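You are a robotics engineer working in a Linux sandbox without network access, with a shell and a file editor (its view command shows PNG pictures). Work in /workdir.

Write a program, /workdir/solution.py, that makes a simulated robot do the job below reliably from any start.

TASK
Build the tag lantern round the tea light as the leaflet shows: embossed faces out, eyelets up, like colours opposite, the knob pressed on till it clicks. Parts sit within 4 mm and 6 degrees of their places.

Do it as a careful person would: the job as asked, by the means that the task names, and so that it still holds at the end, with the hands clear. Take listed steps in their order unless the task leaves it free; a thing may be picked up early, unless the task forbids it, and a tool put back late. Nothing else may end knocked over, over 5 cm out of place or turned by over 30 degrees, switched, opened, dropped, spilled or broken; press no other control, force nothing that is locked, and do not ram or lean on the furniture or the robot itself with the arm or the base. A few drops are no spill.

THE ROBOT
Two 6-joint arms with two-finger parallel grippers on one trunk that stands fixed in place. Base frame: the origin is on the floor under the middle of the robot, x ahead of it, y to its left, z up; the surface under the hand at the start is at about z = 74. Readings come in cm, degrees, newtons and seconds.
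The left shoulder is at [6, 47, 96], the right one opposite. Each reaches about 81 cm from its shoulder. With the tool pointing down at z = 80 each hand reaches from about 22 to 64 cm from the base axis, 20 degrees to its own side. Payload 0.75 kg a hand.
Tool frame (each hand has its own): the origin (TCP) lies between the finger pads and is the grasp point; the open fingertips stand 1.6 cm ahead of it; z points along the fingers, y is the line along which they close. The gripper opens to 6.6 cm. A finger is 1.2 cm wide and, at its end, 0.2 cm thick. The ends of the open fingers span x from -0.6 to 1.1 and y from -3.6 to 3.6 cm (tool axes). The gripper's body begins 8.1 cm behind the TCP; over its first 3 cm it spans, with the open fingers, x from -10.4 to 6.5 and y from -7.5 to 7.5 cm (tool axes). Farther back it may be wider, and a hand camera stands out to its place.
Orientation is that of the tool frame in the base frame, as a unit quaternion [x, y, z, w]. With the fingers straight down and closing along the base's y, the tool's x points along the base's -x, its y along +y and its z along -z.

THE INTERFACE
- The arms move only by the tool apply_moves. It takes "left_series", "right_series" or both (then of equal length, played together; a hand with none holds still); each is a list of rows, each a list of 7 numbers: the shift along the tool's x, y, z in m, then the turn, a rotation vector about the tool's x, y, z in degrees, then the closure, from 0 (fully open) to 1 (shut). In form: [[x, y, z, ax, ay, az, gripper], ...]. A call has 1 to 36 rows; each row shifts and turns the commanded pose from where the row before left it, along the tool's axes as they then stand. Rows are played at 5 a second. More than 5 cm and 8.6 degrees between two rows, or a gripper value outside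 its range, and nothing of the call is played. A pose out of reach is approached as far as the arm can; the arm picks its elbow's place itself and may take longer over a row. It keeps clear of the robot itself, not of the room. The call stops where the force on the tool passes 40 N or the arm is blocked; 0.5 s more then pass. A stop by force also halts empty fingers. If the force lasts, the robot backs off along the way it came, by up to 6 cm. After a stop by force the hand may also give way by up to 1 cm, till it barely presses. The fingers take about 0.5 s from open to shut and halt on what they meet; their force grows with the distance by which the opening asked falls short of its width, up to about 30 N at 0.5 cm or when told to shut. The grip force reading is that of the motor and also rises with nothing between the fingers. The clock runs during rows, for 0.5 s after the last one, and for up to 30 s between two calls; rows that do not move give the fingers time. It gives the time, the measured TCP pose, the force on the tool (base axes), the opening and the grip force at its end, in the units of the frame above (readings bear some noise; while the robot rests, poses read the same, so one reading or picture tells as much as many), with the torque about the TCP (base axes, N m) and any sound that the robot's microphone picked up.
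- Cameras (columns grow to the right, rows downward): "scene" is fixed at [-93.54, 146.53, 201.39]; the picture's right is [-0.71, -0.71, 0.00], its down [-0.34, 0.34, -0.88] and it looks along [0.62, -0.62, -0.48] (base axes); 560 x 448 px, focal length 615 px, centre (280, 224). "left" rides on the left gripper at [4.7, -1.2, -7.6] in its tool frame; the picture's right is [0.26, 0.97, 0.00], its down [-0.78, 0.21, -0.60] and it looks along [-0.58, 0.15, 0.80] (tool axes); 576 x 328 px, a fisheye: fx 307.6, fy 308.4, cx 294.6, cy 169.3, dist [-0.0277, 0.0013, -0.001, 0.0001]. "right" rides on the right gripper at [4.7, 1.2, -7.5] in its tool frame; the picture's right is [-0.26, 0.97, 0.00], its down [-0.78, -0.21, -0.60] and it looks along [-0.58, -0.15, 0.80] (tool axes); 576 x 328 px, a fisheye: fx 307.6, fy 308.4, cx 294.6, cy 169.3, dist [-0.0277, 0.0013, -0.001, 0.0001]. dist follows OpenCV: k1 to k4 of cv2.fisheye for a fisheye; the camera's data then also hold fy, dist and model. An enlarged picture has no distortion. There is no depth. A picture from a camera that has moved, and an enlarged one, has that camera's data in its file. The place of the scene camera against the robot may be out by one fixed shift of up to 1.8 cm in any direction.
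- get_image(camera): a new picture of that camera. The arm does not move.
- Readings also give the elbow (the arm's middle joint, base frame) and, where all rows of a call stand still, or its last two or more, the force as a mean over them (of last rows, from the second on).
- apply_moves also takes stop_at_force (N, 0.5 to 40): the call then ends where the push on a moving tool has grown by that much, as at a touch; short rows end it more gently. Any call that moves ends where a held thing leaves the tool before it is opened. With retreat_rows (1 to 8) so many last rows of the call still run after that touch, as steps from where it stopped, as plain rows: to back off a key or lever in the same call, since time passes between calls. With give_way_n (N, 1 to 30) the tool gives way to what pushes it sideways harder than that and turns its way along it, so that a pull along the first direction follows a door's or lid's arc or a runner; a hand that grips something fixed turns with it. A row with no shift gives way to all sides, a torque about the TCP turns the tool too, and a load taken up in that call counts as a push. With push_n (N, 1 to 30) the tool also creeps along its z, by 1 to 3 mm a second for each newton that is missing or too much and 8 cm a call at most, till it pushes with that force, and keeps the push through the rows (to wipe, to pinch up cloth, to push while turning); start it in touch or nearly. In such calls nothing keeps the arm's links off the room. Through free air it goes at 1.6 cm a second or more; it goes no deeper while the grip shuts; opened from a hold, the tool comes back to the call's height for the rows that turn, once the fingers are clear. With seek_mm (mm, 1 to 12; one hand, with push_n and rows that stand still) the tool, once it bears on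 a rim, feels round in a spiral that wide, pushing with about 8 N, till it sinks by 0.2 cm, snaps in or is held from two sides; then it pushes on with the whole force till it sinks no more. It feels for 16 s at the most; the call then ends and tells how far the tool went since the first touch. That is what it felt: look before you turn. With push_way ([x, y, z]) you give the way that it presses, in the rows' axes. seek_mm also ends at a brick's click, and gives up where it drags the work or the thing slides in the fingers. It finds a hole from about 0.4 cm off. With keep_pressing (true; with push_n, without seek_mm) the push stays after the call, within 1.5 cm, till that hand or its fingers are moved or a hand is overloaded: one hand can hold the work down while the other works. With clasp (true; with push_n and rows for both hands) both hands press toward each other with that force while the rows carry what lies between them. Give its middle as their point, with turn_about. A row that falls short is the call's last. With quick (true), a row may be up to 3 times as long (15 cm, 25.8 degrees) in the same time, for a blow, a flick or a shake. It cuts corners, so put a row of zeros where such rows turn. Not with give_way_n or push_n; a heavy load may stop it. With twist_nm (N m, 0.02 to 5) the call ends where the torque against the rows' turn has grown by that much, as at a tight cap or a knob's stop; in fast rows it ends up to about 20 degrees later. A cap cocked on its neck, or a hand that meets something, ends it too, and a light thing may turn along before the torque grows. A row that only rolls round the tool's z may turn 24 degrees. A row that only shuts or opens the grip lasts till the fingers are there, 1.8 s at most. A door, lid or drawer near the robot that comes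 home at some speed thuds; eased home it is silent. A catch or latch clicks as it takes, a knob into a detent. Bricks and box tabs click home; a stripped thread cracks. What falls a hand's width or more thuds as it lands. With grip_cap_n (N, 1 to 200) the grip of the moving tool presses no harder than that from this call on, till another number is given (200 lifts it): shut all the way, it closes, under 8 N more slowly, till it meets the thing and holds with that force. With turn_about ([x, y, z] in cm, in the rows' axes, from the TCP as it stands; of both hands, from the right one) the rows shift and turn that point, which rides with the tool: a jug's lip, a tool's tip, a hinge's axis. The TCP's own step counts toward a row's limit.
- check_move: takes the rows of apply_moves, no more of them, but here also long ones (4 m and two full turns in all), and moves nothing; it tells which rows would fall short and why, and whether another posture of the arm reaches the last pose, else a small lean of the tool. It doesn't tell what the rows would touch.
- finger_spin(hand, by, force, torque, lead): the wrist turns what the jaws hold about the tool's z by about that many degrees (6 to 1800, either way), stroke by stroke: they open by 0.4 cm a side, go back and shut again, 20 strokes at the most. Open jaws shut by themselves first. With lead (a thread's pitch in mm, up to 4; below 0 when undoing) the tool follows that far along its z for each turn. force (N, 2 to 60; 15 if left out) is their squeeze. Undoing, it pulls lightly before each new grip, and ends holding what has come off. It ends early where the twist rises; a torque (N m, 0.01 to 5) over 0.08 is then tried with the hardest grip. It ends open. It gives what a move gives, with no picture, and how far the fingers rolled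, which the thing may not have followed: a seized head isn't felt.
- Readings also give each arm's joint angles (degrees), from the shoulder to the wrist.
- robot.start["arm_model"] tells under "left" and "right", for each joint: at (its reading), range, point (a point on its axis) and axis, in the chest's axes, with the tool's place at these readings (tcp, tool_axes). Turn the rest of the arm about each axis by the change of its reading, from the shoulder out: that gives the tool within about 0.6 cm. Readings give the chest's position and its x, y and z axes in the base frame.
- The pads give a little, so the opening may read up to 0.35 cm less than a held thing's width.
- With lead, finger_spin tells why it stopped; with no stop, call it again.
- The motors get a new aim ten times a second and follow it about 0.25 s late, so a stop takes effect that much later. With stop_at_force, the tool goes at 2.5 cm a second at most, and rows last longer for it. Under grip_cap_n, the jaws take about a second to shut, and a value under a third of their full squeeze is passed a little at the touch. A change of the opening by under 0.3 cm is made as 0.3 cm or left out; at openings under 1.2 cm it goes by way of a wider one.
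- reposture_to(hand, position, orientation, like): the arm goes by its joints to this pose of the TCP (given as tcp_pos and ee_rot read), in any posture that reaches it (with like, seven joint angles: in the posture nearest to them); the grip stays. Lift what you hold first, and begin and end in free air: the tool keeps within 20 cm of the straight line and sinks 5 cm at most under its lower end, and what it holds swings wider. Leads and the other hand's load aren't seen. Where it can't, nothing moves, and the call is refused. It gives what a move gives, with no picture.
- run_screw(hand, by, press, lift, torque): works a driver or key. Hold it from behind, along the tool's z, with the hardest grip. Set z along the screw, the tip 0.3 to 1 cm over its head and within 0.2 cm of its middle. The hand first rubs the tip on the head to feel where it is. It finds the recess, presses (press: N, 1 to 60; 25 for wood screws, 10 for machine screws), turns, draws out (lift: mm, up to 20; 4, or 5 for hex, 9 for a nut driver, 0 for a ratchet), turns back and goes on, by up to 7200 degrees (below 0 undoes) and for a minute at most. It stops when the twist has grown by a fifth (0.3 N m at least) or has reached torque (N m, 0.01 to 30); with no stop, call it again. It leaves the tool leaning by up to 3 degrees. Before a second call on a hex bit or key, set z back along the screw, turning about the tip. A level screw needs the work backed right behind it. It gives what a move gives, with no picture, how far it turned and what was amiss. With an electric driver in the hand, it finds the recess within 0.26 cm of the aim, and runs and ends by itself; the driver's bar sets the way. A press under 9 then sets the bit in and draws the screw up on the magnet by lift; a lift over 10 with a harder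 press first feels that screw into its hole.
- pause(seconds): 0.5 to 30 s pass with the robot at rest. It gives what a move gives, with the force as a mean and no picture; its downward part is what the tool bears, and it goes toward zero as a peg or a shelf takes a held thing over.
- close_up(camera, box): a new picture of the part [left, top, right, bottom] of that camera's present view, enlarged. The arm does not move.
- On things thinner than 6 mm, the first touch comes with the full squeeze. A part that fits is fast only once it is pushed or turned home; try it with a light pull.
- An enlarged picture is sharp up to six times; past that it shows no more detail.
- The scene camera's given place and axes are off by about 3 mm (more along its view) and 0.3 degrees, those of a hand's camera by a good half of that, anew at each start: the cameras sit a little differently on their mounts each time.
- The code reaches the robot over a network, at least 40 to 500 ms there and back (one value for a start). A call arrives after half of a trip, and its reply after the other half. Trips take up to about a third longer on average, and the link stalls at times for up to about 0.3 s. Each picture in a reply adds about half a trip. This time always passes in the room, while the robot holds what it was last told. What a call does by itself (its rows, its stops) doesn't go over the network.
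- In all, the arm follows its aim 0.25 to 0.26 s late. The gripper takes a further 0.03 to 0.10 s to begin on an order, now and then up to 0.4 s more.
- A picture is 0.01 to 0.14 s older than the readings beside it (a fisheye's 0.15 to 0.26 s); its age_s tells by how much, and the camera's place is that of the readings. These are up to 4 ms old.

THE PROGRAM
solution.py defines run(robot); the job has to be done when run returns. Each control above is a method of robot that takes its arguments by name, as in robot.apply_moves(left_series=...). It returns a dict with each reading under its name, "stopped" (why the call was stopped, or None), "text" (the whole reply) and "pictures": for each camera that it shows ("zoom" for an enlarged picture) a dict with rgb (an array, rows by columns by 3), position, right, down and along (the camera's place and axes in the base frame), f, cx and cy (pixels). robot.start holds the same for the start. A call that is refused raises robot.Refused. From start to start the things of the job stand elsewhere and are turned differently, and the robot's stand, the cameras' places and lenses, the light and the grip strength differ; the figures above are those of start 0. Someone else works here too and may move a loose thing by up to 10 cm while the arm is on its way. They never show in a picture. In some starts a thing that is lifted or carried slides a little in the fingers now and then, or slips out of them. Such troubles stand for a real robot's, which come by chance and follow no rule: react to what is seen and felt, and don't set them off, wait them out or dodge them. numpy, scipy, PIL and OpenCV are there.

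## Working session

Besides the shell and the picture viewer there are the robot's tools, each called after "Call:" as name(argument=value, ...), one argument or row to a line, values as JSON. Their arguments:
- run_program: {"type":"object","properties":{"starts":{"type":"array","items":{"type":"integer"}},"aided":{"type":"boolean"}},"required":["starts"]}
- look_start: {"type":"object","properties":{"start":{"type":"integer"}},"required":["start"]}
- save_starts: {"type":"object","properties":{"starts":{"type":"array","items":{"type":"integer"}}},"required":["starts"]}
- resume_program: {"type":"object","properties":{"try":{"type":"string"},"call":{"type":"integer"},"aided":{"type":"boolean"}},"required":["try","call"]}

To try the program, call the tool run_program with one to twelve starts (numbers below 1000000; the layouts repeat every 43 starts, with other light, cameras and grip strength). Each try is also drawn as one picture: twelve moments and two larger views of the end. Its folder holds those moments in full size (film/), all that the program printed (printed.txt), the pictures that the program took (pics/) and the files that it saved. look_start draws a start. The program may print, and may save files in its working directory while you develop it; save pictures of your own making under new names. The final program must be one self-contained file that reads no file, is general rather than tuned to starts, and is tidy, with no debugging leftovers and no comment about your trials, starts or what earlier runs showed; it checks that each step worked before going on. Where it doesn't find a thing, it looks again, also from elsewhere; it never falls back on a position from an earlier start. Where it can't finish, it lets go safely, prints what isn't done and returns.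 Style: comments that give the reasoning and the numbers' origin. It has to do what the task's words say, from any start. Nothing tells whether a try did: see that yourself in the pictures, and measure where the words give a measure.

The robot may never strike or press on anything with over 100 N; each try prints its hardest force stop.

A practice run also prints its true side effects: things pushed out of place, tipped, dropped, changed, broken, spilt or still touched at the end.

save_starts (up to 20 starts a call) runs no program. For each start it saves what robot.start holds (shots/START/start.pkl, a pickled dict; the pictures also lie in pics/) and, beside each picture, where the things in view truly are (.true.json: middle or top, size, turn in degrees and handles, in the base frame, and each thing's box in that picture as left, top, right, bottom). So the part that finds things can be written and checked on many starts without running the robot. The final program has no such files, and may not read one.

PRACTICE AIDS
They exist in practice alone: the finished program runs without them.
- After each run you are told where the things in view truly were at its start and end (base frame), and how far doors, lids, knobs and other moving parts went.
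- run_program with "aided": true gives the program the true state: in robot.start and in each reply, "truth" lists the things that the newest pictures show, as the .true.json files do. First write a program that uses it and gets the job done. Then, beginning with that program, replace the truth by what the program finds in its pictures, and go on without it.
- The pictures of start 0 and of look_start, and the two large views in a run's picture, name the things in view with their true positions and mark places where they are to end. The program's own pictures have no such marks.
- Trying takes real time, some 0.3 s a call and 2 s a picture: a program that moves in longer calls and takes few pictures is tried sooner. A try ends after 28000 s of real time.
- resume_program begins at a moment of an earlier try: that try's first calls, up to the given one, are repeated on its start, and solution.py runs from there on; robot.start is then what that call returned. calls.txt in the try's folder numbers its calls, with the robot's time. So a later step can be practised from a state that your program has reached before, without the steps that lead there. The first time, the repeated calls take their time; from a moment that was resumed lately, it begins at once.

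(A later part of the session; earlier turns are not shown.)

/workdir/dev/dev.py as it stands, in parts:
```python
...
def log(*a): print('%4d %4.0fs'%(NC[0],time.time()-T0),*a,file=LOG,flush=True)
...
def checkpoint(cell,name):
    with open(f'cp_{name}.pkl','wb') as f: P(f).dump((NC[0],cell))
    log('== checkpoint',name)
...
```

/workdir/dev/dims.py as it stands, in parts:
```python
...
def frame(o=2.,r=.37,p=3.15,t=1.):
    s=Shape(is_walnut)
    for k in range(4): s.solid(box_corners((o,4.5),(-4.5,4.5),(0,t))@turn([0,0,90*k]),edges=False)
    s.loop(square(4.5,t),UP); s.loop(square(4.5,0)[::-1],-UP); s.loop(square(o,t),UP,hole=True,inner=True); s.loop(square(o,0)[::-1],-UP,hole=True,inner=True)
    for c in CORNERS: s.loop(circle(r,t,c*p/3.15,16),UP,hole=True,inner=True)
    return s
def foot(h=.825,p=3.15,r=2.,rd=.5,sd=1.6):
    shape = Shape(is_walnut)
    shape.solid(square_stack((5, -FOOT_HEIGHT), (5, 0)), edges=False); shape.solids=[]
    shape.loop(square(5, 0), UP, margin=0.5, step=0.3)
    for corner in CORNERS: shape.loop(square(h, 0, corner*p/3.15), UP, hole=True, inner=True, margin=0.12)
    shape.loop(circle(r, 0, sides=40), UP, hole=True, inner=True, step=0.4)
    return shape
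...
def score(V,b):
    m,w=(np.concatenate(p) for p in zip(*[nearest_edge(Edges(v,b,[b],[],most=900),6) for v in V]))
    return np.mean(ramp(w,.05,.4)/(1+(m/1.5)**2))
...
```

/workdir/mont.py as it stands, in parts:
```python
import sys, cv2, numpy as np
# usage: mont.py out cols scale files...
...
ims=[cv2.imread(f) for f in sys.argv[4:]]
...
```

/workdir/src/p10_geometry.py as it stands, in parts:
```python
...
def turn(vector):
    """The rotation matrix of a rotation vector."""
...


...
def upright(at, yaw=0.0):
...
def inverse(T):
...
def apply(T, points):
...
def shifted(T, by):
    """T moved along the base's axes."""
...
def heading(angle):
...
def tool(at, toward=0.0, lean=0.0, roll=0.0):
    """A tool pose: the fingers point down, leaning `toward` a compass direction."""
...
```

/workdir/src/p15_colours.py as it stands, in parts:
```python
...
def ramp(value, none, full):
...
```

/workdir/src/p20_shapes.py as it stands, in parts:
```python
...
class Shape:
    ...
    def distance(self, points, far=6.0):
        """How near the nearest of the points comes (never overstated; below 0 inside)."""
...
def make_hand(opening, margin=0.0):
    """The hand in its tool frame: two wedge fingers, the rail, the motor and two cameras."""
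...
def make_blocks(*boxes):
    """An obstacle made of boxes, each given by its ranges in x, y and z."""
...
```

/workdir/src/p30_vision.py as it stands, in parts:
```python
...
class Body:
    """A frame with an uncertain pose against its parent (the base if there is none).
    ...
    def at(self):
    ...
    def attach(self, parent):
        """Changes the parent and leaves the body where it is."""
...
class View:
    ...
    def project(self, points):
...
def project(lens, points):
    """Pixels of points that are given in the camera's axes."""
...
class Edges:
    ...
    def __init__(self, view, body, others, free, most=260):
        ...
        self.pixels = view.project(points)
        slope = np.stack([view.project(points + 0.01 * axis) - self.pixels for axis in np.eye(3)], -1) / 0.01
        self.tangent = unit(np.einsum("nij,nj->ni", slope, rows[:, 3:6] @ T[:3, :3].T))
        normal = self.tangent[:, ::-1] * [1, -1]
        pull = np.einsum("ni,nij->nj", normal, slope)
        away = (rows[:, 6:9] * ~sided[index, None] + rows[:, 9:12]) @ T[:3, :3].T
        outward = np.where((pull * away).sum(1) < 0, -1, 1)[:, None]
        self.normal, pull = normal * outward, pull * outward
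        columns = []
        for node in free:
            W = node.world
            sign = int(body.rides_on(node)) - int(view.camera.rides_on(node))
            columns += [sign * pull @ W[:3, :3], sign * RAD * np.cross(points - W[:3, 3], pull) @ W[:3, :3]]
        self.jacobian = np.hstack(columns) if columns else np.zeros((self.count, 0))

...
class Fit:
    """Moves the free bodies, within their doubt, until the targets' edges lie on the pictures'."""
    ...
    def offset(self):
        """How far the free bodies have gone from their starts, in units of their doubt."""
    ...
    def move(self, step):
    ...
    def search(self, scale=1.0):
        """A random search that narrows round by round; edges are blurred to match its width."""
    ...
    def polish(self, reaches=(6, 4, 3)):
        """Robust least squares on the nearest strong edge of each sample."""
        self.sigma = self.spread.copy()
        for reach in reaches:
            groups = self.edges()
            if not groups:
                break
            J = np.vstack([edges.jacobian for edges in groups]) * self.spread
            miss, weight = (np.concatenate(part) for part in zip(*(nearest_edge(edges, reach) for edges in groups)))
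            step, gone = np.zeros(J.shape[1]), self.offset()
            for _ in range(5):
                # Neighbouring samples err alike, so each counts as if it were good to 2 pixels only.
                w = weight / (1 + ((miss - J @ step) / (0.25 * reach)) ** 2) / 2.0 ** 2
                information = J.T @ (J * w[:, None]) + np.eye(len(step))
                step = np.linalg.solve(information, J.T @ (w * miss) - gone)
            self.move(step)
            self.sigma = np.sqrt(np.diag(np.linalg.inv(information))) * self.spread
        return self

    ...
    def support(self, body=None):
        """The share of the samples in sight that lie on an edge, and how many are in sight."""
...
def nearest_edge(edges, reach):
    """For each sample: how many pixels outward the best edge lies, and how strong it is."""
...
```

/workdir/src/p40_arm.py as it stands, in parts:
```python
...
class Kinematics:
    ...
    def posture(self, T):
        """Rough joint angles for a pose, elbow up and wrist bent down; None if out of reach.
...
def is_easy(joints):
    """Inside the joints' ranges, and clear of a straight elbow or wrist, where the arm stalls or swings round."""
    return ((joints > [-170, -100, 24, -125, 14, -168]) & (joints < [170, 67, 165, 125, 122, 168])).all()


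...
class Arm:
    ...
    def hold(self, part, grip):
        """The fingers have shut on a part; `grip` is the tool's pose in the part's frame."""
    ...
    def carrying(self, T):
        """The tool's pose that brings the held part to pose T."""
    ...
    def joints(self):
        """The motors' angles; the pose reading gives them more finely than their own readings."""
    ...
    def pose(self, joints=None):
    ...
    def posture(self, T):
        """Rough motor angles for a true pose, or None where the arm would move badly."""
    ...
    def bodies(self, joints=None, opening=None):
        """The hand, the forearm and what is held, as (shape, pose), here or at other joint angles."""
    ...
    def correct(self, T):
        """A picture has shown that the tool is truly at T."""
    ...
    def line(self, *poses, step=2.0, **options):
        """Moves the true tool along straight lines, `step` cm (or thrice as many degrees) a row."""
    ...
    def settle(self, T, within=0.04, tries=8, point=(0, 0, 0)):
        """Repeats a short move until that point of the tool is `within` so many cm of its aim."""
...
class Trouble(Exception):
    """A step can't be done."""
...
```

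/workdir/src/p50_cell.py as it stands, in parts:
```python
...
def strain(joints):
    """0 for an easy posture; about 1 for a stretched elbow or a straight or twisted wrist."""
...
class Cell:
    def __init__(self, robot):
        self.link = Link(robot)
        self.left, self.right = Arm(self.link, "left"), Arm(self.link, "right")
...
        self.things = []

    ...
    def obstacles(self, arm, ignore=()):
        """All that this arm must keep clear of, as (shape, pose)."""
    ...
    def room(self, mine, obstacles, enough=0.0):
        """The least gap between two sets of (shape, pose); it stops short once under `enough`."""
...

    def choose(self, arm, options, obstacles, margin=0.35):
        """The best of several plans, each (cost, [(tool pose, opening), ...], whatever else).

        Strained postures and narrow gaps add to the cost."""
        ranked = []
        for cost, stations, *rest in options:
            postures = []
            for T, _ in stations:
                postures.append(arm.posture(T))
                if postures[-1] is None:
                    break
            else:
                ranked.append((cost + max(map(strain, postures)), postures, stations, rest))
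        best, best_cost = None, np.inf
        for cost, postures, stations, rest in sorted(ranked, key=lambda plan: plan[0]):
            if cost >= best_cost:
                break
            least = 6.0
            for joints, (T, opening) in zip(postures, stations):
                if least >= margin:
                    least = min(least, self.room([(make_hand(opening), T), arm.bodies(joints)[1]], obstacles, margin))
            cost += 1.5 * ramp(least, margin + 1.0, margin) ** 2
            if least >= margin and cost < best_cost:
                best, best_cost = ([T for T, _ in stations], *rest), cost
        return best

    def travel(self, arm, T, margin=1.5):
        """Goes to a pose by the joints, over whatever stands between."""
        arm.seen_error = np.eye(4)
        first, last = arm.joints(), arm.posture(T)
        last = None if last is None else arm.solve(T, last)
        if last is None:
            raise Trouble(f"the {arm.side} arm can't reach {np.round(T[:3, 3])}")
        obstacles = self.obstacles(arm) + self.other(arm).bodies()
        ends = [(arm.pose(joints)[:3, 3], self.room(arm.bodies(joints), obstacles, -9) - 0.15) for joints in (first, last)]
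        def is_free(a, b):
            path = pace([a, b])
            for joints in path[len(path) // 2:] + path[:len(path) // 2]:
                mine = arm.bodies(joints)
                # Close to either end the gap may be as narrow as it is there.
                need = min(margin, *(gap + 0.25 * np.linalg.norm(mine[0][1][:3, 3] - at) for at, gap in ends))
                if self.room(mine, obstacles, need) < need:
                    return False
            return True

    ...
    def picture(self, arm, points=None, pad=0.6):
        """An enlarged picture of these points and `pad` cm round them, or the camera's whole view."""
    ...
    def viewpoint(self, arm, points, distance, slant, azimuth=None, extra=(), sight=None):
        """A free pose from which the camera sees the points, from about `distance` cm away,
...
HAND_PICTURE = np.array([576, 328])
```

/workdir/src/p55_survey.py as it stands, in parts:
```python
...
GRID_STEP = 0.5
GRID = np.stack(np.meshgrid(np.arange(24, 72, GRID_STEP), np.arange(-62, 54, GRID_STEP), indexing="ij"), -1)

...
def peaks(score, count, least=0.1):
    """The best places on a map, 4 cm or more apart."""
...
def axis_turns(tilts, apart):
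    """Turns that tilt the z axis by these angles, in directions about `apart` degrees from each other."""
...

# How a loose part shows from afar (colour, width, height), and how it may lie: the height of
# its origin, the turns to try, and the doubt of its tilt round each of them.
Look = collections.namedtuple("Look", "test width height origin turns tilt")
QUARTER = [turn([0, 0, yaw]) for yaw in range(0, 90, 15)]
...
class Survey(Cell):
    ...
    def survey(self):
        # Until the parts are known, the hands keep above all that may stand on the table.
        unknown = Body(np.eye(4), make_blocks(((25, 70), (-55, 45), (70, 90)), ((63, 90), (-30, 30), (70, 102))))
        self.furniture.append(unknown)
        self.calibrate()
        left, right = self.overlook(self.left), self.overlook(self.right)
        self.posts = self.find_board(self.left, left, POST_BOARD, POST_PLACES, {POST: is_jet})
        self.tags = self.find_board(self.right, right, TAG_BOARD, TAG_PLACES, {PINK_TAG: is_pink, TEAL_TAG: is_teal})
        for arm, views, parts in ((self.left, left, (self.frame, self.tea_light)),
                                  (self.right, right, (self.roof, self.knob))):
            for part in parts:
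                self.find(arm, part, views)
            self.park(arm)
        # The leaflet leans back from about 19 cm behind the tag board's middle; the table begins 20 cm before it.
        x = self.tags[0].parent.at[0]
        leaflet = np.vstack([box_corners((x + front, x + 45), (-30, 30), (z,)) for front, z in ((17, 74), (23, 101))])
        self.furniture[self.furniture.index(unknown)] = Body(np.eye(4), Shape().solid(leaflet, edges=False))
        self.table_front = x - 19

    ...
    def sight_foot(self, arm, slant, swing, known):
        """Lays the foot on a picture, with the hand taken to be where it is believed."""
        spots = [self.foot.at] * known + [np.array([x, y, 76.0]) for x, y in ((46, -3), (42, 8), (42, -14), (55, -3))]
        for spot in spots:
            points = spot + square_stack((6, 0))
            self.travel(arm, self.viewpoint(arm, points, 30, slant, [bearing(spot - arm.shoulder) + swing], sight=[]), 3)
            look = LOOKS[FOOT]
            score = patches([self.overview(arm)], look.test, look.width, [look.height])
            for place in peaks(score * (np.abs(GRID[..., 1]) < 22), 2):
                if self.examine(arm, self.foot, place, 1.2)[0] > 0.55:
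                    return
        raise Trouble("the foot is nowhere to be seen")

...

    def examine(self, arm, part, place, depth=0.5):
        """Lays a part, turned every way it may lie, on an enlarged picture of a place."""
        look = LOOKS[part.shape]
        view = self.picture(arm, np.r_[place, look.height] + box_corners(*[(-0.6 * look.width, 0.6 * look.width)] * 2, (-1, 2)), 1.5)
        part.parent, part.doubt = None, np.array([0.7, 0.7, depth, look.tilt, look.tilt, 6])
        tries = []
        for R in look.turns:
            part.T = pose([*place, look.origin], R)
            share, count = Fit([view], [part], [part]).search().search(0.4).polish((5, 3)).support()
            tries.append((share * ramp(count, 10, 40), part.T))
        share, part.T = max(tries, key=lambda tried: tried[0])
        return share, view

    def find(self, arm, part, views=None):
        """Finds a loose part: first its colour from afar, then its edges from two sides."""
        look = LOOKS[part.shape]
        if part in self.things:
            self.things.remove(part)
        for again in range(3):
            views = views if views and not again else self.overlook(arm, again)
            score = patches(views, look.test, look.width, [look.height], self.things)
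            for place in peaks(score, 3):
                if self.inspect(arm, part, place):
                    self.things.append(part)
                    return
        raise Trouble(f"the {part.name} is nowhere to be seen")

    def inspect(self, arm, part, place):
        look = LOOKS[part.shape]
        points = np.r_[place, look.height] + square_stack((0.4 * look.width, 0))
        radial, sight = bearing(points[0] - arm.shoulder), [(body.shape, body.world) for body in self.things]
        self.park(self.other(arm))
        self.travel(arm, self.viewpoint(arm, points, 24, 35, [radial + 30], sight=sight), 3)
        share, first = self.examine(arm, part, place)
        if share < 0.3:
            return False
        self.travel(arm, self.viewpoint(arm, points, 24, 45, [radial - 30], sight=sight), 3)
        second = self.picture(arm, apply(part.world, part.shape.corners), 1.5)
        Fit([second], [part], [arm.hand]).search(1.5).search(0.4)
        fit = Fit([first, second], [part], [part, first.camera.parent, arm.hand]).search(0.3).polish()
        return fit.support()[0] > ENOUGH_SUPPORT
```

```bash
cd /workdir; tail -n 50 runs/021_*/log.txt | cut -c1-220
```

```text
==> runs/021_start1/log.txt <==
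   5    5s   examine foot [49.5  2. ] share 0.94
   8    8s   examine foot [51.5  1. ] share 0.89
  11   11s   examine foot [50.5  1.5] share 0.95
  15   16s   examine foot [50.  1.] share 0.94
  18   19s   examine foot [51.5  1.5] share 0.96
  21   22s   examine foot [50.   0.5] share 0.93
  21   22s offsets [ 0.2   0.12 -0.12 -0.39 -1.44 -0.24] [ 1.16 -0.05  0.32 -2.82 -1.02  1.17] misfit 1.1 foot at [50.81  0.95 75.1 ] yaw 53 tilt 0.0 | err [ 0.31 -0.05  0.  ] yaw -0 true tilt 0
  38   36s board [0.94, 0.85, 0.89, 0.87] post at [61.95 16.32 81.49] yaw 174 tilt 0.0 | err [ 0.45 -0.08 -0.01] yaw 0 true tilt 0 post at [63.69 34.24 81.5 ] yaw 174 tilt 0.0 | err [ 0.49 -0.06  0.  ] yaw 0 true tilt 0
  41   38s board [0.89, 0.63, 0.87, 0.49] tag at [ 54.3  -34.36  80.17] yaw 180 tilt 0.0 | err [ 0.3  -0.36 -0.03] yaw -0 true tilt 90 tag at [ 60.33 -23.38  80.17] yaw 180 tilt 0.0 | err [ 0.33 -0.38 -0.03] yaw -0 true 
  44   41s   examine frame [49.5 34. ] share 0.99
  47   45s inspect True [  0.95 520.  ] frame at [49.3  34.13 76.1 ] yaw 45 tilt 0.2 | err [ 0.6  -0.07 -0.  ] yaw -0 true tilt 0
  51   50s   examine tea light [52.5 12.5] share 0.86
  53   52s inspect True [  0.86 139.  ] tea light at [52.43 11.98 76.14] yaw 1 tilt 19.2 | err [ 0.53 -0.12 -0.16] yaw -33 true tilt 19
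  57   56s   examine roof [ 47. -18.] share 0.81
  59   59s inspect True [  0.82 520.  ] roof at [ 47.55 -16.72  77.2 ] yaw 96 tilt 1.6 | err [-0.05  0.18 -0.3 ] yaw 0 true tilt 2
  62   63s   examine knob [ 47.5 -43. ] share 0.86
  64   65s inspect True [  0.78 103.  ] knob at [ 47.55 -42.95  76.09] yaw 0 tilt 3.2 | err [0.05 0.15 0.99] yaw 44 true tilt 0
  65   66s == checkpoint survey

==> runs/021_start10/log.txt <==
   4    4s   examine foot [39.5 -4. ] share 0.94
   7    7s   examine foot [40.  -2.5] share 0.96
  10   10s   examine foot [24. -2.] share 0.26
  11   10s   examine foot [40. -5.] share 0.96
  15   14s   examine foot [38. -4.] share 0.96
  18   17s   examine foot [38. -4.] share 0.90
  21   20s   examine foot [37.  -5.5] share 0.96
  21   20s offsets [ 1.39 -0.3   0.32 -1.83  0.65  0.11] [-1.02 -0.29  0.28  2.33  3.08 -2.13] misfit 0.8 foot at [37.78 -4.44 75.1 ] yaw 87 tilt 0.0 | err [-0.92 -0.14  0.  ] yaw -1 true tilt 0
  38   33s board [0.84, 0.89, 0.75, 0.71] post at [56.32 16.53 81.45] yaw -177 tilt 0.0 | err [-0.88 -0.37 -0.05] yaw -1 true tilt 0 post at [55.44 34.51 81.45] yaw -177 tilt 0.0 | err [-0.56 -0.29 -0.05] yaw -1 true til
  41   36s board [0.66, 0.66, 0.6, 0.64] tag at [ 47.89 -34.04  80.19] yaw 180 tilt 0.0 | err [-1.11 -0.04 -0.01] yaw -0 true tilt 90 tag at [ 53.95 -23.08  80.19] yaw 180 tilt 0.0 | err [-1.05 -0.08 -0.01] yaw -0 true t
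  45   40s   examine frame [34.5 -5.5] share 0.39
  47   43s inspect False [  0.29 475.  ] frame at [35.47 -4.11 76.39] yaw 83 tilt 8.7 | err [ -6.93 -41.81   0.79] yaw -32 true tilt 11
  50   46s   examine frame [41.5 37.5] share 0.92
  53   49s inspect True [  0.88 520.  ] frame at [41.93 37.54 75.56] yaw 24 tilt 11.3 | err [-0.47 -0.16 -0.04] yaw -1 true tilt 11
  57   53s   examine tea light [45. 23.] share 0.98
  59   56s inspect True [  0.92 104.  ] tea light at [44.98 22.89 76.34] yaw 0 tilt 0.5 | err [-0.52 -0.21 -0.26] yaw 31 true tilt 0
  63   59s   examine roof [ 71.5 -21. ] share 0.20
  63   59s inspect False [  0.2 260. ] roof at [ 72.54 -19.9   77.5 ] yaw 83 tilt 10.6 | err [38.74 12.3   0.  ] yaw -28 true tilt 1
  67   63s   examine roof [ 33.  -32.5] share 0.90
  68   64s Traceback (most recent call last):
  File "solution.py", line 5, in run
    c=Survey(robot); c.survey(); checkpoint(c,'survey')
                     ~~~~~~~~^^
  File "/workdir/src/p55_survey.py", line 82, in survey
    self.find(arm, part, views)
    ~~~~~~~~~^^^^^^^^^^^^^^^^^^
  File "/workdir/src/p55_survey.py", line 204, in find
    if self.inspect(arm, part, place):
       ~~~~~~~~~~~~^^^^^^^^^^^^^^^^^^
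  File "/workdir/dev/dev.py", line 31, in w
    r=f(self,*a,**k); g(self,r,*a,**k); return r
  File "/workdir/src/p55_survey.py", line 218, in inspect
    self.travel(arm, self.viewpoint(arm, points, 24, 45, [radial - 30], sight=sight), 3)
    ~~~~~~~~~~~^^^^^^^^^^^^^^^^^^^^^^^^^^^^^^^^^^^^^^^^^^^^^^^^^^^^^^^^^^^^^^^^^^^^^^^^^
  File "/workdir/src/p50_cell.py", line 101, in travel
    return arm.follow(pace(route[::-1] if attempt % 2 else route))
           ~~~~~~~~~~^^^^^^^^^^^^^^^^^^^^^^^^^^^^^^^^^^^^^^^^^^^^^
  File "/workdir/src/p40_arm.py", line 210, in follow
    raise Trouble(f"the {self.side} arm was held up on its way ({reply['stopped']})")
load.Trouble: the right arm was held up on its way (stopped in row 29 (right hand): the arm was blocked (upper arm on something outside); the commanded pose is now the measured one)


==> runs/021_start23/log.txt <==
   4    4s   examine foot [43.5 -2.5] share 0.96
   7    6s   examine foot [48.5  1. ] share 0.98
  10    9s   examine foot [46.5  1. ] share 0.96
  14   13s   examine foot [46. -4.] share 0.96
  17   15s   examine foot [45.5  0. ] share 0.96
  20   18s   examine foot [46.  -2.5] share 0.91
  20   19s offsets [ 1.78  0.33 -0.13 -6.95 -0.22  1.22] [-0.45 -0.09 -0.    3.57 -1.62  2.57] misfit 1.7 foot at [46.83 -1.2  75.1 ] yaw 5 tilt 0.0 | err [0.13 0.7  0.  ] yaw -0 true tilt 0
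  37   32s board [0.76, 0.69, 0.78, 0.68] post at [48.3  16.27 81.49] yaw 168 tilt 0.0 | err [ 0.1   0.77 -0.01] yaw 0 true tilt 0 post at [52.04 33.88 81.48] yaw 168 tilt 0.0 | err [ 0.04  0.78 -0.02] yaw 0 true tilt 0
  40   35s board [0.67, 0.66, 0.67, 0.59] tag at [ 44.34 -33.4   80.2 ] yaw -180 tilt 0.0 | err [0.34 0.6  0.  ] yaw 0 true tilt 90 tag at [ 50.32 -22.39  80.2 ] yaw -180 tilt 0.0 | err [0.32 0.61 0.  ] yaw 0 true tilt 9
  43   38s   examine frame [37.5 38. ] share 0.97
  46   42s inspect True [  0.92 520.  ] frame at [38.14 38.84 75.74] yaw 0 tilt 16.1 | err [ 0.14  0.84 -0.26] yaw -1 true tilt 16
  50   46s   examine tea light [53.  14.5] share 0.96
  52   49s inspect True [  0.88 133.  ] tea light at [53.73 14.61 76.06] yaw -3 tilt 21.2 | err [ 0.23  0.91 -0.24] yaw -45 true tilt 21
  56   53s   examine roof [ 31.  -16.5] share 0.69
  57   56s Traceback (most recent call last):
  File "solution.py", line 5, in run
    c=Survey(robot); c.survey(); checkpoint(c,'survey')
                     ~~~~~~~~^^
  File "/workdir/src/p55_survey.py", line 82, in survey
    self.find(arm, part, views)
    ~~~~~~~~~^^^^^^^^^^^^^^^^^^
  File "/workdir/src/p55_survey.py", line 204, in find
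    if self.inspect(arm, part, place):
       ~~~~~~~~~~~~^^^^^^^^^^^^^^^^^^
  File "/workdir/dev/dev.py", line 31, in w
    r=f(self,*a,**k); g(self,r,*a,**k); return r
  File "/workdir/src/p55_survey.py", line 218, in inspect
    self.travel(arm, self.viewpoint(arm, points, 24, 45, [radial - 30], sight=sight), 3)
    ~~~~~~~~~~~^^^^^^^^^^^^^^^^^^^^^^^^^^^^^^^^^^^^^^^^^^^^^^^^^^^^^^^^^^^^^^^^^^^^^^^^^
  File "/workdir/src/p50_cell.py", line 101, in travel
    return arm.follow(pace(route[::-1] if attempt % 2 else route))
           ~~~~~~~~~~^^^^^^^^^^^^^^^^^^^^^^^^^^^^^^^^^^^^^^^^^^^^^
  File "/workdir/src/p40_arm.py", line 210, in follow
    raise Trouble(f"the {self.side} arm was held up on its way ({reply['stopped']})")
load.Trouble: the right arm was held up on its way (stopped in row 36 (right hand): the arm was blocked (upper arm on something outside); the commanded pose is now the measured one)


==> runs/021_start7/log.txt <==
   4    4s   examine foot [36.5 -3. ] share 0.96
   7    7s   examine foot [34.5 -1. ] share 0.95
  10   10s   examine foot [35.5 -1. ] share 0.94
  14   14s   examine foot [35.5 -2.5] share 0.91
  17   17s   examine foot [35.  -2.5] share 0.95
  20   20s   examine foot [35.5 -2. ] share 0.94
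  20   20s offsets [ 0.08  0.16 -0.57 -1.76  1.04  3.16] [ 0.53  0.74 -0.31 -1.22 -1.28 -3.03] misfit 0.8 foot at [35.37 -1.91 75.1 ] yaw 36 tilt 0.0 | err [0.47 0.29 0.  ] yaw 1 true tilt 0
  37   35s board [0.94, 0.77, 0.85, 0.9] post at [48.88 17.98 81.5 ] yaw -179 tilt 0.0 | err [ 0.38  0.48 -0.  ] yaw 1 true tilt 0 post at [48.7  35.98 81.48] yaw -179 tilt 0.0 | err [ 0.2   0.48 -0.02] yaw 1 true tilt 0
  40   38s board [0.69, 0.51, 0.64, 0.5] tag at [ 44.41 -31.97  80.23] yaw -175 tilt 0.0 | err [1.01 0.23 0.03] yaw 1 true tilt 90 tag at [ 49.5  -20.52  80.23] yaw -175 tilt 0.0 | err [0.8  0.28 0.03] yaw 1 true tilt 90
  43   42s   examine frame [33.5 -0.5] share 0.45
  45   45s inspect False [  0.33 520.  ] frame at [33.7  -0.59 77.33] yaw 35 tilt 16.3 | err [ -7.5  -40.29   1.83] yaw 31 true tilt 12
  48   48s   examine frame [40.5 39. ] share 0.96
  51   51s inspect True [  0.92 520.  ] frame at [41.28 40.   75.44] yaw 4 tilt 12.5 | err [ 0.08  0.3  -0.06] yaw 0 true tilt 12
  55   57s   examine tea light [47.5 13. ] share 0.85
  57   59s inspect True [  0.86 136.  ] tea light at [47.68 12.62 76.07] yaw -0 tilt 18.2 | err [ 0.48  0.32 -0.23] yaw -1 true tilt 19
  61   62s   examine roof [ 71.5 -19.5] share 0.29
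  61   62s inspect False [  0.29 260.  ] roof at [ 73.19 -19.05  77.21] yaw 26 tilt 15.5 | err [39.59 -2.75 -0.29] yaw 4 true tilt 2
  65   66s   examine roof [ 34.  -16.5] share 0.85
  68   69s inspect True [  0.87 520.  ] roof at [ 33.9  -15.98  77.21] yaw 23 tilt 2.1 | err [ 0.3   0.32 -0.29] yaw 1 true tilt 2
  70   72s Traceback (most recent call last):
  File "solution.py", line 5, in run
    c=Survey(robot); c.survey(); checkpoint(c,'survey')
                     ~~~~~~~~^^
  File "/workdir/src/p55_survey.py", line 82, in survey
    self.find(arm, part, views)
    ~~~~~~~~~^^^^^^^^^^^^^^^^^^
  File "/workdir/src/p55_survey.py", line 204, in find
    if self.inspect(arm, part, place):
       ~~~~~~~~~~~~^^^^^^^^^^^^^^^^^^
  File "/workdir/dev/dev.py", line 31, in w
    r=f(self,*a,**k); g(self,r,*a,**k); return r
  File "/workdir/src/p55_survey.py", line 214, in inspect
    self.travel(arm, self.viewpoint(arm, points, 24, 35, [radial + 30], sight=sight), 3)
    ~~~~~~~~~~~^^^^^^^^^^^^^^^^^^^^^^^^^^^^^^^^^^^^^^^^^^^^^^^^^^^^^^^^^^^^^^^^^^^^^^^^^
  File "/workdir/src/p50_cell.py", line 101, in travel
    return arm.follow(pace(route[::-1] if attempt % 2 else route))
           ~~~~~~~~~~^^^^^^^^^^^^^^^^^^^^^^^^^^^^^^^^^^^^^^^^^^^^^
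  File "/workdir/src/p40_arm.py", line 210, in follow
    raise Trouble(f"the {self.side} arm was held up on its way ({reply['stopped']})")
load.Trouble: the right arm was held up on its way (stopped in row 20 (right hand): the arm was blocked (upper arm on something outside); the commanded pose is now the measured one)
```

```bash
cd /workdir; for s in 7 10 23; do tail -n 2 runs/021_start$s/moves.txt | cut -c1-420; done; ls runs/021_start10/film; python mont.py /tmp/a.png 3 1 runs/021_start{7,10,23}/film/12*.png 2>&1 | tail -1
```

```text
69 apply_moves left 3 {} t 200.9 [31.88, 39.38, 104.87] q [15.0, -17.3, 0.0, 110.3, 1.9, 86.3, -8.2] F [-0.8, -1.0, 0.3] op 6.61  []
70 apply_moves right 36 {} t 206.0 [19.34, -26.3, 93.77] q [71.8, -31.2, 0.0, 148.1, -27.0, 43.1, 97.2] F [2.4, 1.4, 0.7] op 6.61 STOP stopped in row 20 (right hand): the arm was blocked (upper arm on something outside); the commanded pose is now the measured one ['the right upper arm leant on something, up to 43 N', 'hardest press of base, trunk or arm so far: 42 N', 'stops so far: 1', 'stopped in row 20 (right hand
66 apply_moves right 2 {} t 164.9 [28.76, -39.39, 94.54] q [21.5, -30.3, 0.0, 142.8, -4.8, 49.4, -79.2] F [5.0, 1.8, 0.5] op 6.59  []
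68 apply_moves right 36 {} t 171.8 [23.56, -39.1, 95.1] q [37.9, -49.3, 0.0, 153.8, -17.1, 50.9, 25.7] F [18.6, -3.2, -2.4] op 6.59 STOP stopped in row 29 (right hand): the arm was blocked (upper arm on something outside); the commanded pose is now the measured one ['the right upper arm leant on something, up to 48 N', 'hardest press of base, trunk or arm so far: 47 N', 'stops so far: 1', 'stopped in row 29 (right ha
55 apply_moves right 23 {} t 138.8 [29.53, -25.49, 94.59] q [46.2, -11.0, 0.0, 126.0, -7.6, 52.2, -80.5] F [0.4, -0.1, 2.2] op 6.59  []
57 apply_moves right 36 {} t 147.4 [21.97, -26.37, 93.77] q [61.7, -30.3, 0.0, 147.8, -20.9, 36.6, 65.1] F [0.5, 0.1, -2.6] op 6.59 STOP stopped in row 36 (right hand): the arm was blocked (upper arm on something outside); the commanded pose is now the measured one ['the right upper arm leant on something, up to 44 N', 'hardest press of base, trunk or arm so far: 44 N', 'stops so far: 1', 'stopped in row 36 (right ha
00_0s.png
01_14s.png
02_26s.png
03_41s.png
04_55s.png
05_68s.png
06_82s.png
07_98s.png
08_112s.png
09_132s.png
10_155s.png
11_172s.png
```

View /workdir/runs/021_start10/film.png

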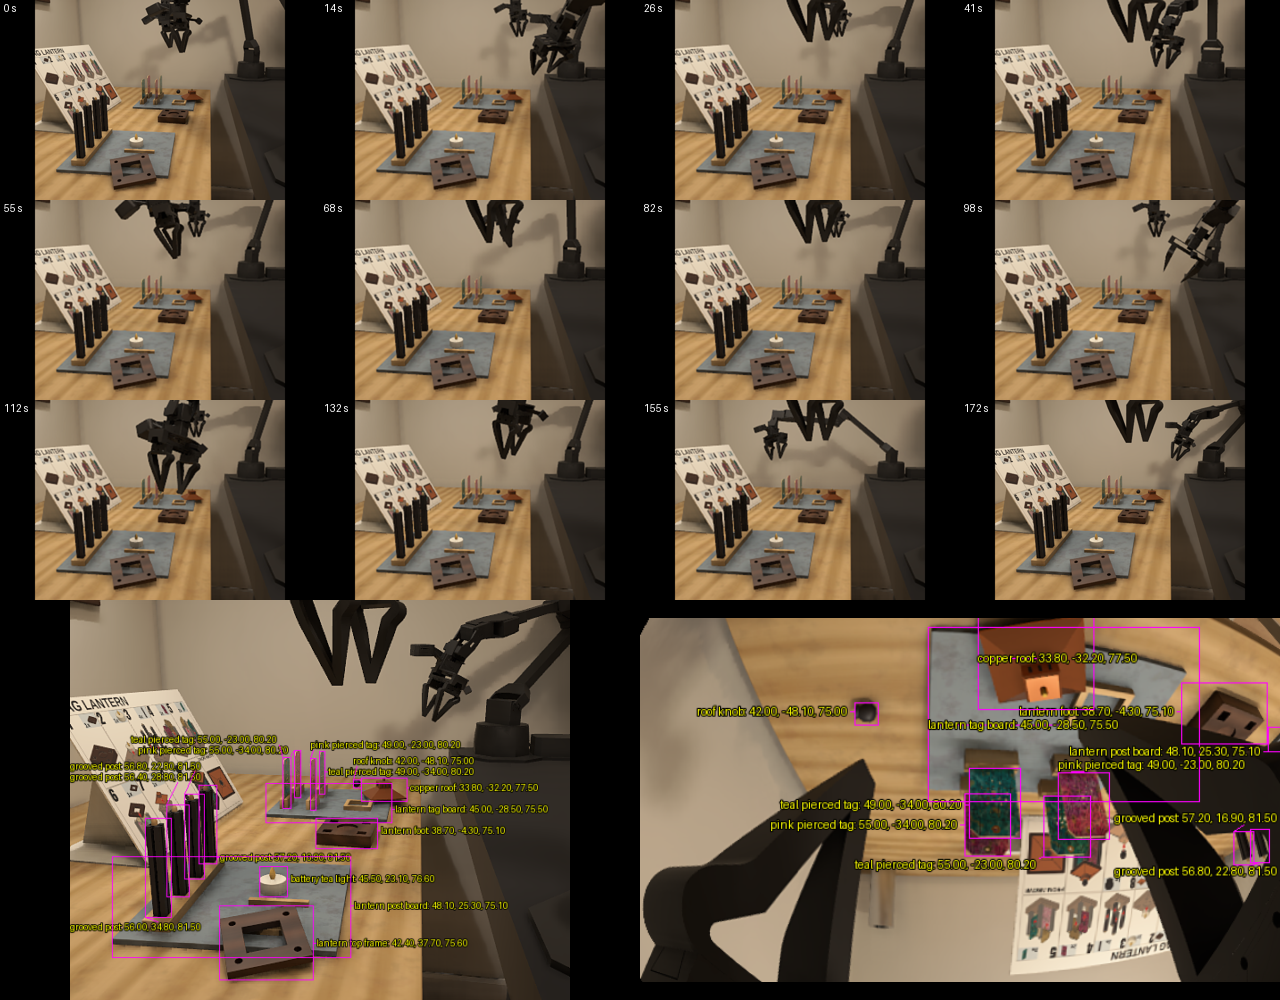

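```bash
cd /workdir && cat > dev/ed.py <<'E'
def sub(f,a,b,n=1):
    f='/workdir/src/'+f if '/' not in f else f
    s=open(f).read(); assert s.count(a)>=1,(f,a); assert n==0 or s.count(a)==1,('many',f,a); open(f,'w').write(s.replace(a,b))
E
cd dev && python - <<'E'
from ed import sub
sub('p40_arm.py','''    """Inside the joints' ranges, and clear of a straight elbow or wrist, where the arm stalls or swings round."""
    return ((joints > [-170, -100, 24, -125, 14, -168]) & (joints < [170, 67, 165, 125, 122, 168])).all()''',
'''    """Inside the joints' ranges, clear of a straight elbow or wrist, where the arm stalls or swings
    round, and with the elbow at most 8 cm farther out than the shoulder: a wall stands beside the table."""
    outward = -30 * np.sin(joints[0] * RAD) * np.sin(joints[1] * RAD)
    return outward < 8 and ((joints > [-170, -100, 24, -125, 14, -168]) & (joints < [170, 67, 165, 125, 122, 168])).all()''')
sub('p50_cell.py','''        self.table = Body(np.eye(4), make_blocks(((15, 100), (-75, 75), (60, TABLE_Z))), name="table")
        self.furniture = [self.table, Body(np.eye(4), make_blocks(((-25, 20), (-65, 65), (60, 86))), name="stand")]
''','''        table, stand = ((15, 100), (-75, 75), (60, TABLE_Z)), ((-25, 20), (-65, 65), (60, 86))
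        wall = (-25, 100), (-75, -62), (60, 140)
        self.furniture = [Body(np.eye(4), make_blocks(box)) for box in (table, stand, wall)]
''')
sub('p50_cell.py','''                mine = arm.bodies(joints)
                # Close''','''                mine = arm.bodies(joints)
                if is_easy(a) and is_easy(b) and not is_easy(joints):
                    return False
                # Close''')
# choose with cache
sub('p50_cell.py',open('/workdir/src/p50_cell.py').read().split('        ranked = []\n        for cost, stations, *rest in options:')[1].split('    def travel')[0].join(['        ranked = []\n        for cost, stations, *rest in options:','']),
'''        postures, gaps, ranked = {}, {}, []
        for cost, stations, *rest in options:
            keys = [((np.round(T, 3) + 0.0).tobytes(), opening) for T, opening in stations]
            for key, (T, _) in zip(keys, stations):
                if key not in postures:
                    postures[key] = arm.posture(T)
                if postures[key] is None:
                    break
            else:
                ranked.append((cost + max(strain(postures[key]) for key in keys), keys, stations, rest))
        best, best_cost = None, np.inf
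        for cost, keys, stations, rest in sorted(ranked, key=lambda plan: plan[0]):
            if cost >= best_cost:
                break
            for key, (T, opening) in zip(keys, stations):
                if key not in gaps:
                    gaps[key] = self.room([(make_hand(opening), T), arm.bodies(postures[key])[1]], obstacles, margin)
                if gaps[key] < margin:
                    break
            else:
                cost += sum(0.6 * ramp(gaps[key], margin + 1.0, margin) ** 2 for key in keys)
                if cost < best_cost:
                    best, best_cost = rest, cost
        return best

''')
sub('p50_cell.py','def choose(self, arm, options, obstacles, margin=0.35):','def choose(self, arm, options, obstacles, margin=0.2):')
sub('p50_cell.py','"""The best of several plans, each (cost, [(tool pose, opening), ...], whatever else).\n','"""The best of several plans, each (cost, [(tool pose, opening), ...], *whatever is to be returned).\n')
# edge bias
sub('p30_vision.py','''        columns = []
        for node in free:''','''        self.swell = np.linalg.norm(pull, axis=1) * self.outer  # pixels for each cm that the outline grows
        columns = []
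        for node in free:''')
sub('p30_vision.py','''            miss, weight = (np.concatenate(part) for part in zip(*(nearest_edge(edges, reach) for edges in groups)))
            step, gone = np.zeros(J.shape[1]), self.offset()
''','''            # Blur makes a part look some 0.2 mm larger or smaller; on a small one that would pass for distance.
            J = np.c_[J, np.vstack([0.02 * np.outer(edges.swell, [edges.body is body for body in self.targets])
                                    for edges in groups])]
            miss, weight = (np.concatenate(part) for part in zip(*(nearest_edge(edges, reach) for edges in groups)))
            step, gone = np.zeros(J.shape[1]), np.r_[self.offset(), np.zeros(len(self.targets))]
''')
sub('p30_vision.py','''            self.move(step)
            self.sigma = np.sqrt(np.diag(np.linalg.inv(information))) * self.spread
''','''            self.move(step[:len(self.spread)])
            self.sigma = np.sqrt(np.diag(np.linalg.inv(information)))[:len(self.spread)] * self.spread
''')
# survey tweaks
sub('p55_survey.py','np.arange(24, 72, GRID_STEP)','np.arange(24, 68, GRID_STEP)')
sub('p55_survey.py','''# How a loose part shows from afar (colour, width, height), and how it may lie: the height of
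# its origin, the turns to try, and the doubt of its tilt round each of them.
Look = collections.namedtuple("Look", "test width height origin turns tilt")''','''# How a loose part shows from afar (colour, width, height), and how it may lie: the height of its
# origin over the ground and the doubt of that, the turns to try and the doubt of the tilt round each.
Look = collections.namedtuple("Look", "test width height origin depth turns tilt")''')
sub('p55_survey.py',open('/workdir/src/p55_survey.py').read().split('LOOKS = ')[1].split('\n\n\nclass')[0],'''{FOOT: Look(is_dark_wood, 10, 76.0, FOOT_HEIGHT, 1.2, QUARTER, 3),
         FRAME: Look(is_dark_wood, 9, 76.3, 0.7, 0.6, QUARTER, 6),
         ROOF: Look(is_red_copper, 8, 76.5, 1.3, 0.6, QUARTER, 7),
         TEA_LIGHT: Look(is_cream, 3.8, 76.0, 0.2, 0.4, axis_turns((0, 20), 20), 7),
         KNOB: Look(is_jet, 2, 75.6, 1.05, 0.25, axis_turns(range(0, 181, 30), 30), 10)}
ENOUGH_SUPPORT = 0.55''')
sub('p55_survey.py','self.examine(arm, self.foot, place, 1.2)[0] > 0.55','self.examine(arm, self.foot, place)[0] > ENOUGH_SUPPORT')
sub('p55_survey.py','def examine(self, arm, part, place, depth=0.5):','''def ground(self, place):
        """The height of the table or board at a place."""
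        boards = [body for body in self.things if body.name == "board"]
        on_board = any(np.abs(apply(inverse(board.T), [*place[:2], 0])[:2]).max() < 13 for board in boards)
        return BOARD_Z if on_board else TABLE_Z

    def examine(self, arm, part, place):''')
sub('p55_survey.py','0.7, 0.7, depth, look','0.7, 0.7, look.depth, look')
sub('p55_survey.py','pose([*place, look.origin], R)','pose([*place, self.ground(place) + look.origin], R)')
sub('p55_survey.py','''            for place in peaks(score, 3):''','''            score[np.linalg.norm(GRID - self.foot.at[:2], axis=-1) < 6] = 0
            for place in peaks(score, 3):''')
sub('p55_survey.py','if share < 0.3:','if share < 0.8 * ENOUGH_SUPPORT:')
sub('p55_survey.py','(x + front, x + 45), (-30, 30)','(x + front, x + 45), (-60, 30)')
E
cat > ../src/p60_job.py <<'E'


# ======================================================================================
# Grips and seats. A grip is the tool's pose in the part's frame.
# ======================================================================================

def tips(at, toward, lean, roll=0.0):
    """The tool's pose with the fingers' ends, 1.6 cm beyond the TCP, at a point."""
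    return tool(at, toward, lean, roll) @ pose([0, 0, -1.6])


def low_tips(at, toward, lean):
    """The same for the fingers' lower corners, 0.6 cm beside their middles."""
    return tips(at + 0.6 * np.sin(lean * RAD) * UP, toward, lean)


def foot_grips():
    """One finger in the recess, the other against a side or, if need be, a corner."""
    for side, lean, way in itertools.product(range(0, 360, 45), (0, 15, 30, 40), (90, -90)):
        outside = 5.0 if side % 90 == 0 else 7.0
        middle = heading(side) * (outside + 1.9) / 2 - (RECESS_DEPTH - 0.05) * UP
        yield (lean / 40) ** 2 + (side % 90 > 0), low_tips(middle, side + way, lean), outside - 1.9


def tea_light_grips():
    for toward, lean in itertools.product(range(0, 360, 20), (0, 15, 30, 45)):
        yield abs(lean - 15) / 40, low_tips(0.85 * UP, toward, lean), 3.8


def post_grips():
    """The more the hand leans, the lower it must grip for its camera to see the post's lower end."""
    for toward, (lean, height) in itertools.product(range(0, 360, 90), ((10, 8.5), (20, 6.2), (30, 4.7), (40, 3.7))):
        yield abs(lean - 20) / 40, tool(height * UP, toward, lean), 1.6


def tag_grips():
    """By the faces, near the top, so that the fingers end between the posts."""
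    for toward, lean, roll in itertools.product((90, -90), (0, 10, 20, 30), (0, 180)):
        if lean or not roll:
            yield lean / 30, tips((TAG_HEIGHT - 2.3) * UP + heading(toward) * lean / 40, toward, lean, roll), 0.2


def frame_grips():
    """Across one of the four bars."""
    for side, lean, way in itertools.product(range(0, 360, 90), (0, 15, 30, 40), (90, -90)):
        middle = 3.35 * heading(side) + heading(side + way) * lean / 60 + 0.25 * UP
        yield abs(lean - 15) / 50, low_tips(middle, side + way, lean), 2.3


def roof_grips():
    """By the cupola."""
    for toward, lean in itertools.product(range(0, 360, 90), (0, 10, 20, 30, 40)):
        yield lean / 50, low_tips(2.2 * UP, toward, lean), 2.85


def knob_grips():
    """Across the ball, square to its axis; the fingers end 0.6 cm past its middle."""
    for toward, lean in itertools.product(range(0, 360, 20), range(0, 181, 15)):
        yield lean / 90, tool(0.15 * UP, toward, lean) @ pose([0, 0, -1.0]), 2.0


def entering(seat, low, height, inset=0.0, tilt=0.0):
    """A part's pose on the way to its seat. Its point `low` is `height` above its place and drawn
    `inset` toward the middle, and the part is tilted so that this point goes in first."""
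    outward = np.sign(low) * [1, 1, 0]
    return seat @ pose(low - inset * outward + height * UP, turn(np.cross(UP, outward) * tilt)) @ pose(-low)


def spun(T, step):
    return [T @ upright((0, 0, 0), yaw) for yaw in range(0, 360, step)]


def in_view(arm, points):
    local = apply(inverse(arm.camera.world), points)
    pixels = project(arm.lens, local)
    return points[(local[:, 2] > 1) & ((pixels > 6) & (pixels < HAND_PICTURE - 6)).all(1)]


def outline(*bodies):
    return np.vstack([apply(body.world, body.shape.dots) for body in bodies])


class Lost(Trouble):
    """A part isn't where it was thought to be."""


# ======================================================================================
# Handling: taking a part, measuring it over its seat, letting go.
# ======================================================================================

class Hands(Survey):
    def __init__(self, robot):
        super().__init__(robot)
        self.built = [self.foot]

    def plan(self, arm, part, grips, seats, rise, play):
        """The grip, its width and the seat that suit best. `seats` lists (cost, pose); the part
        must come from `rise` above its seat, and the fingers open by `play` beyond its width."""
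        def options():
            for cost, grip, width in grips:
                T = part.world @ grip
                opening = round(min(width + play, 6.5), 1)
                taking = [(T, opening), (T @ pose([0, 0, -6]), opening), (shifted(T, 4 * UP), round(width, 1))]
                for more, seat in seats:
                    leaving = [(seat @ grip, round(min(width + 1.2, 6.5), 1)), (shifted(seat @ grip, rise * UP), opening)]
                    yield cost + more, taking + leaving, grip, width, opening, seat

        best = self.choose(arm, options(), self.obstacles(arm, [part]))
        if best is None:
            raise Trouble(f"no grip on the {part.name} is free and within reach")
        return best

    def take(self, arm, part, grip, width, opening):
        """Comes at a part along the fingers, looking twice on the way, and shuts them on it."""
        arm.grip(opening)
        self.travel(arm, part.world @ grip @ pose([0, 0, -6]))
        on_board = part.parent is not None and part.parent.name == "board"
        views, free = [], [part, part.parent] if on_board else [part]
        part.doubt = np.array([0.05, 0.05, 0.02, 0.7, 0.7, 1.5] if on_board else [0.3, 0.3, 0.15, 2, 2, 3])
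        for back in (2.5, None):
            for view in views:
                view.camera.parent.attach(arm.hand)  # so short a move is read well enough to join the views
            views.append(self.picture(arm, in_view(arm, outline(part)), 1.2))
            fit = Fit(views, [part], free + [arm.hand])
            fit.run() if back else fit.search(0.3).polish()
            if fit.support()[0] < 0.35:
                raise Lost(f"the {part.name} isn't where it was")
            arm.correct(arm.hand.T)
            arm.line(part.world @ grip @ pose([0, 0, -(back or 0)]))
        arm.settle(part.world @ grip, 0.1)
        if not width - 0.5 < arm.grip(0) < width + 0.35:
            raise Lost(f"the fingers missed the {part.name}")
        arm.hold(part, grip)

    def lift(self, arm, way=UP):
        """Straight out of a holder, where the part may still rub, and on into the free."""
        arm.line(shifted(arm.pose(), 2.4 * way), step=0.8, free=False)
        arm.line(shifted(arm.pose(), 1.6 * UP))

    def let_go(self, arm, parent, width, rise=4.0):
        part, arm.held = arm.held, None
        part.attach(parent)
        arm.grip(min(width + 1.2, 6.5))
        arm.line(shifted(arm.pose(), rise * UP), step=1.0)

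    def pictures(self, arm, focus):
        """Two enlarged pictures: the focus with what surrounds it, and the focus alone."""
        wide = outline(*self.built, *[arm.held for arm in (self.left, self.right) if arm.held])
        wide = np.vstack([focus, wide[np.linalg.norm(wide - focus.mean(0), axis=1) < 9]])
        return [self.picture(arm, points) for points in (in_view(arm, wide), in_view(arm, focus)) if len(points) > 1]

    def watch(self, arm, focus, slant, azimuths, stations, clear):
        """Sends the other hand to look at the focus, out of the way of this one's `stations`."""
        other = self.other(arm)
        extra = arm.bodies() + [body for T in stations for body in arm.bodies(arm.posture(T))]
        sight = [(body.shape, body.world) for body in self.things if body not in clear] + arm.bodies()[:2]
        self.travel(other, self.viewpoint(other, focus, 20, slant, azimuths, extra, sight))

    def side_views(self, other, focus):
        """Pictures by the watching hand, with its pose laid on the lantern."""
        views = self.pictures(other, focus)
        Fit(views, self.built, [other.hand]).search(1.6).run()
        other.correct(other.hand.T)
        return views

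    def measure(self, arm, base, focus, earlier=()):
        """Finds the held part against the `base` that is to take it, in the pictures of both hands."""
        held, side = arm.held, self.side_views(self.other(arm), focus) + list(earlier)
        own = self.pictures(arm, focus)
        views, observers = own + side, list(dict.fromkeys(view.camera.parent for view in side))
        if own:
            Fit(own, [held], [arm.pads]).run()
        Fit(views, self.built + [held], [arm.hand]).search(1.3).search(0.4)
        Fit(views, [held], [arm.pads]).search(0.7).polish()
        loose = [body for body in base if body is not self.foot]
        fit = Fit(views, base + [held], [arm.pads, arm.hand] + observers + loose).polish((6, 4, 3, 3))
        arm.correct(arm.hand.T)
        return fit

    def lower(self, arm, seat, low, waypoints, **options):
        """Leads the held part through waypoints (height, inset, tilt), where it may touch."""
        arm.line(*[arm.carrying(entering(seat, low, *point)) for point in waypoints], free=False, **options)
E
cd .. && cat > solution.py <<'E'
import sys; sys.path.insert(0,'/workdir/dev')
from dev import *
def run(robot):
    try:
        c=Hands(robot); c.survey(); checkpoint(c,'survey')
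    except Exception: log(traceback.format_exc())
E
cd dev && python -c "import dev" && rm -f log.txt moves.txt
```

```text
(no output)
```

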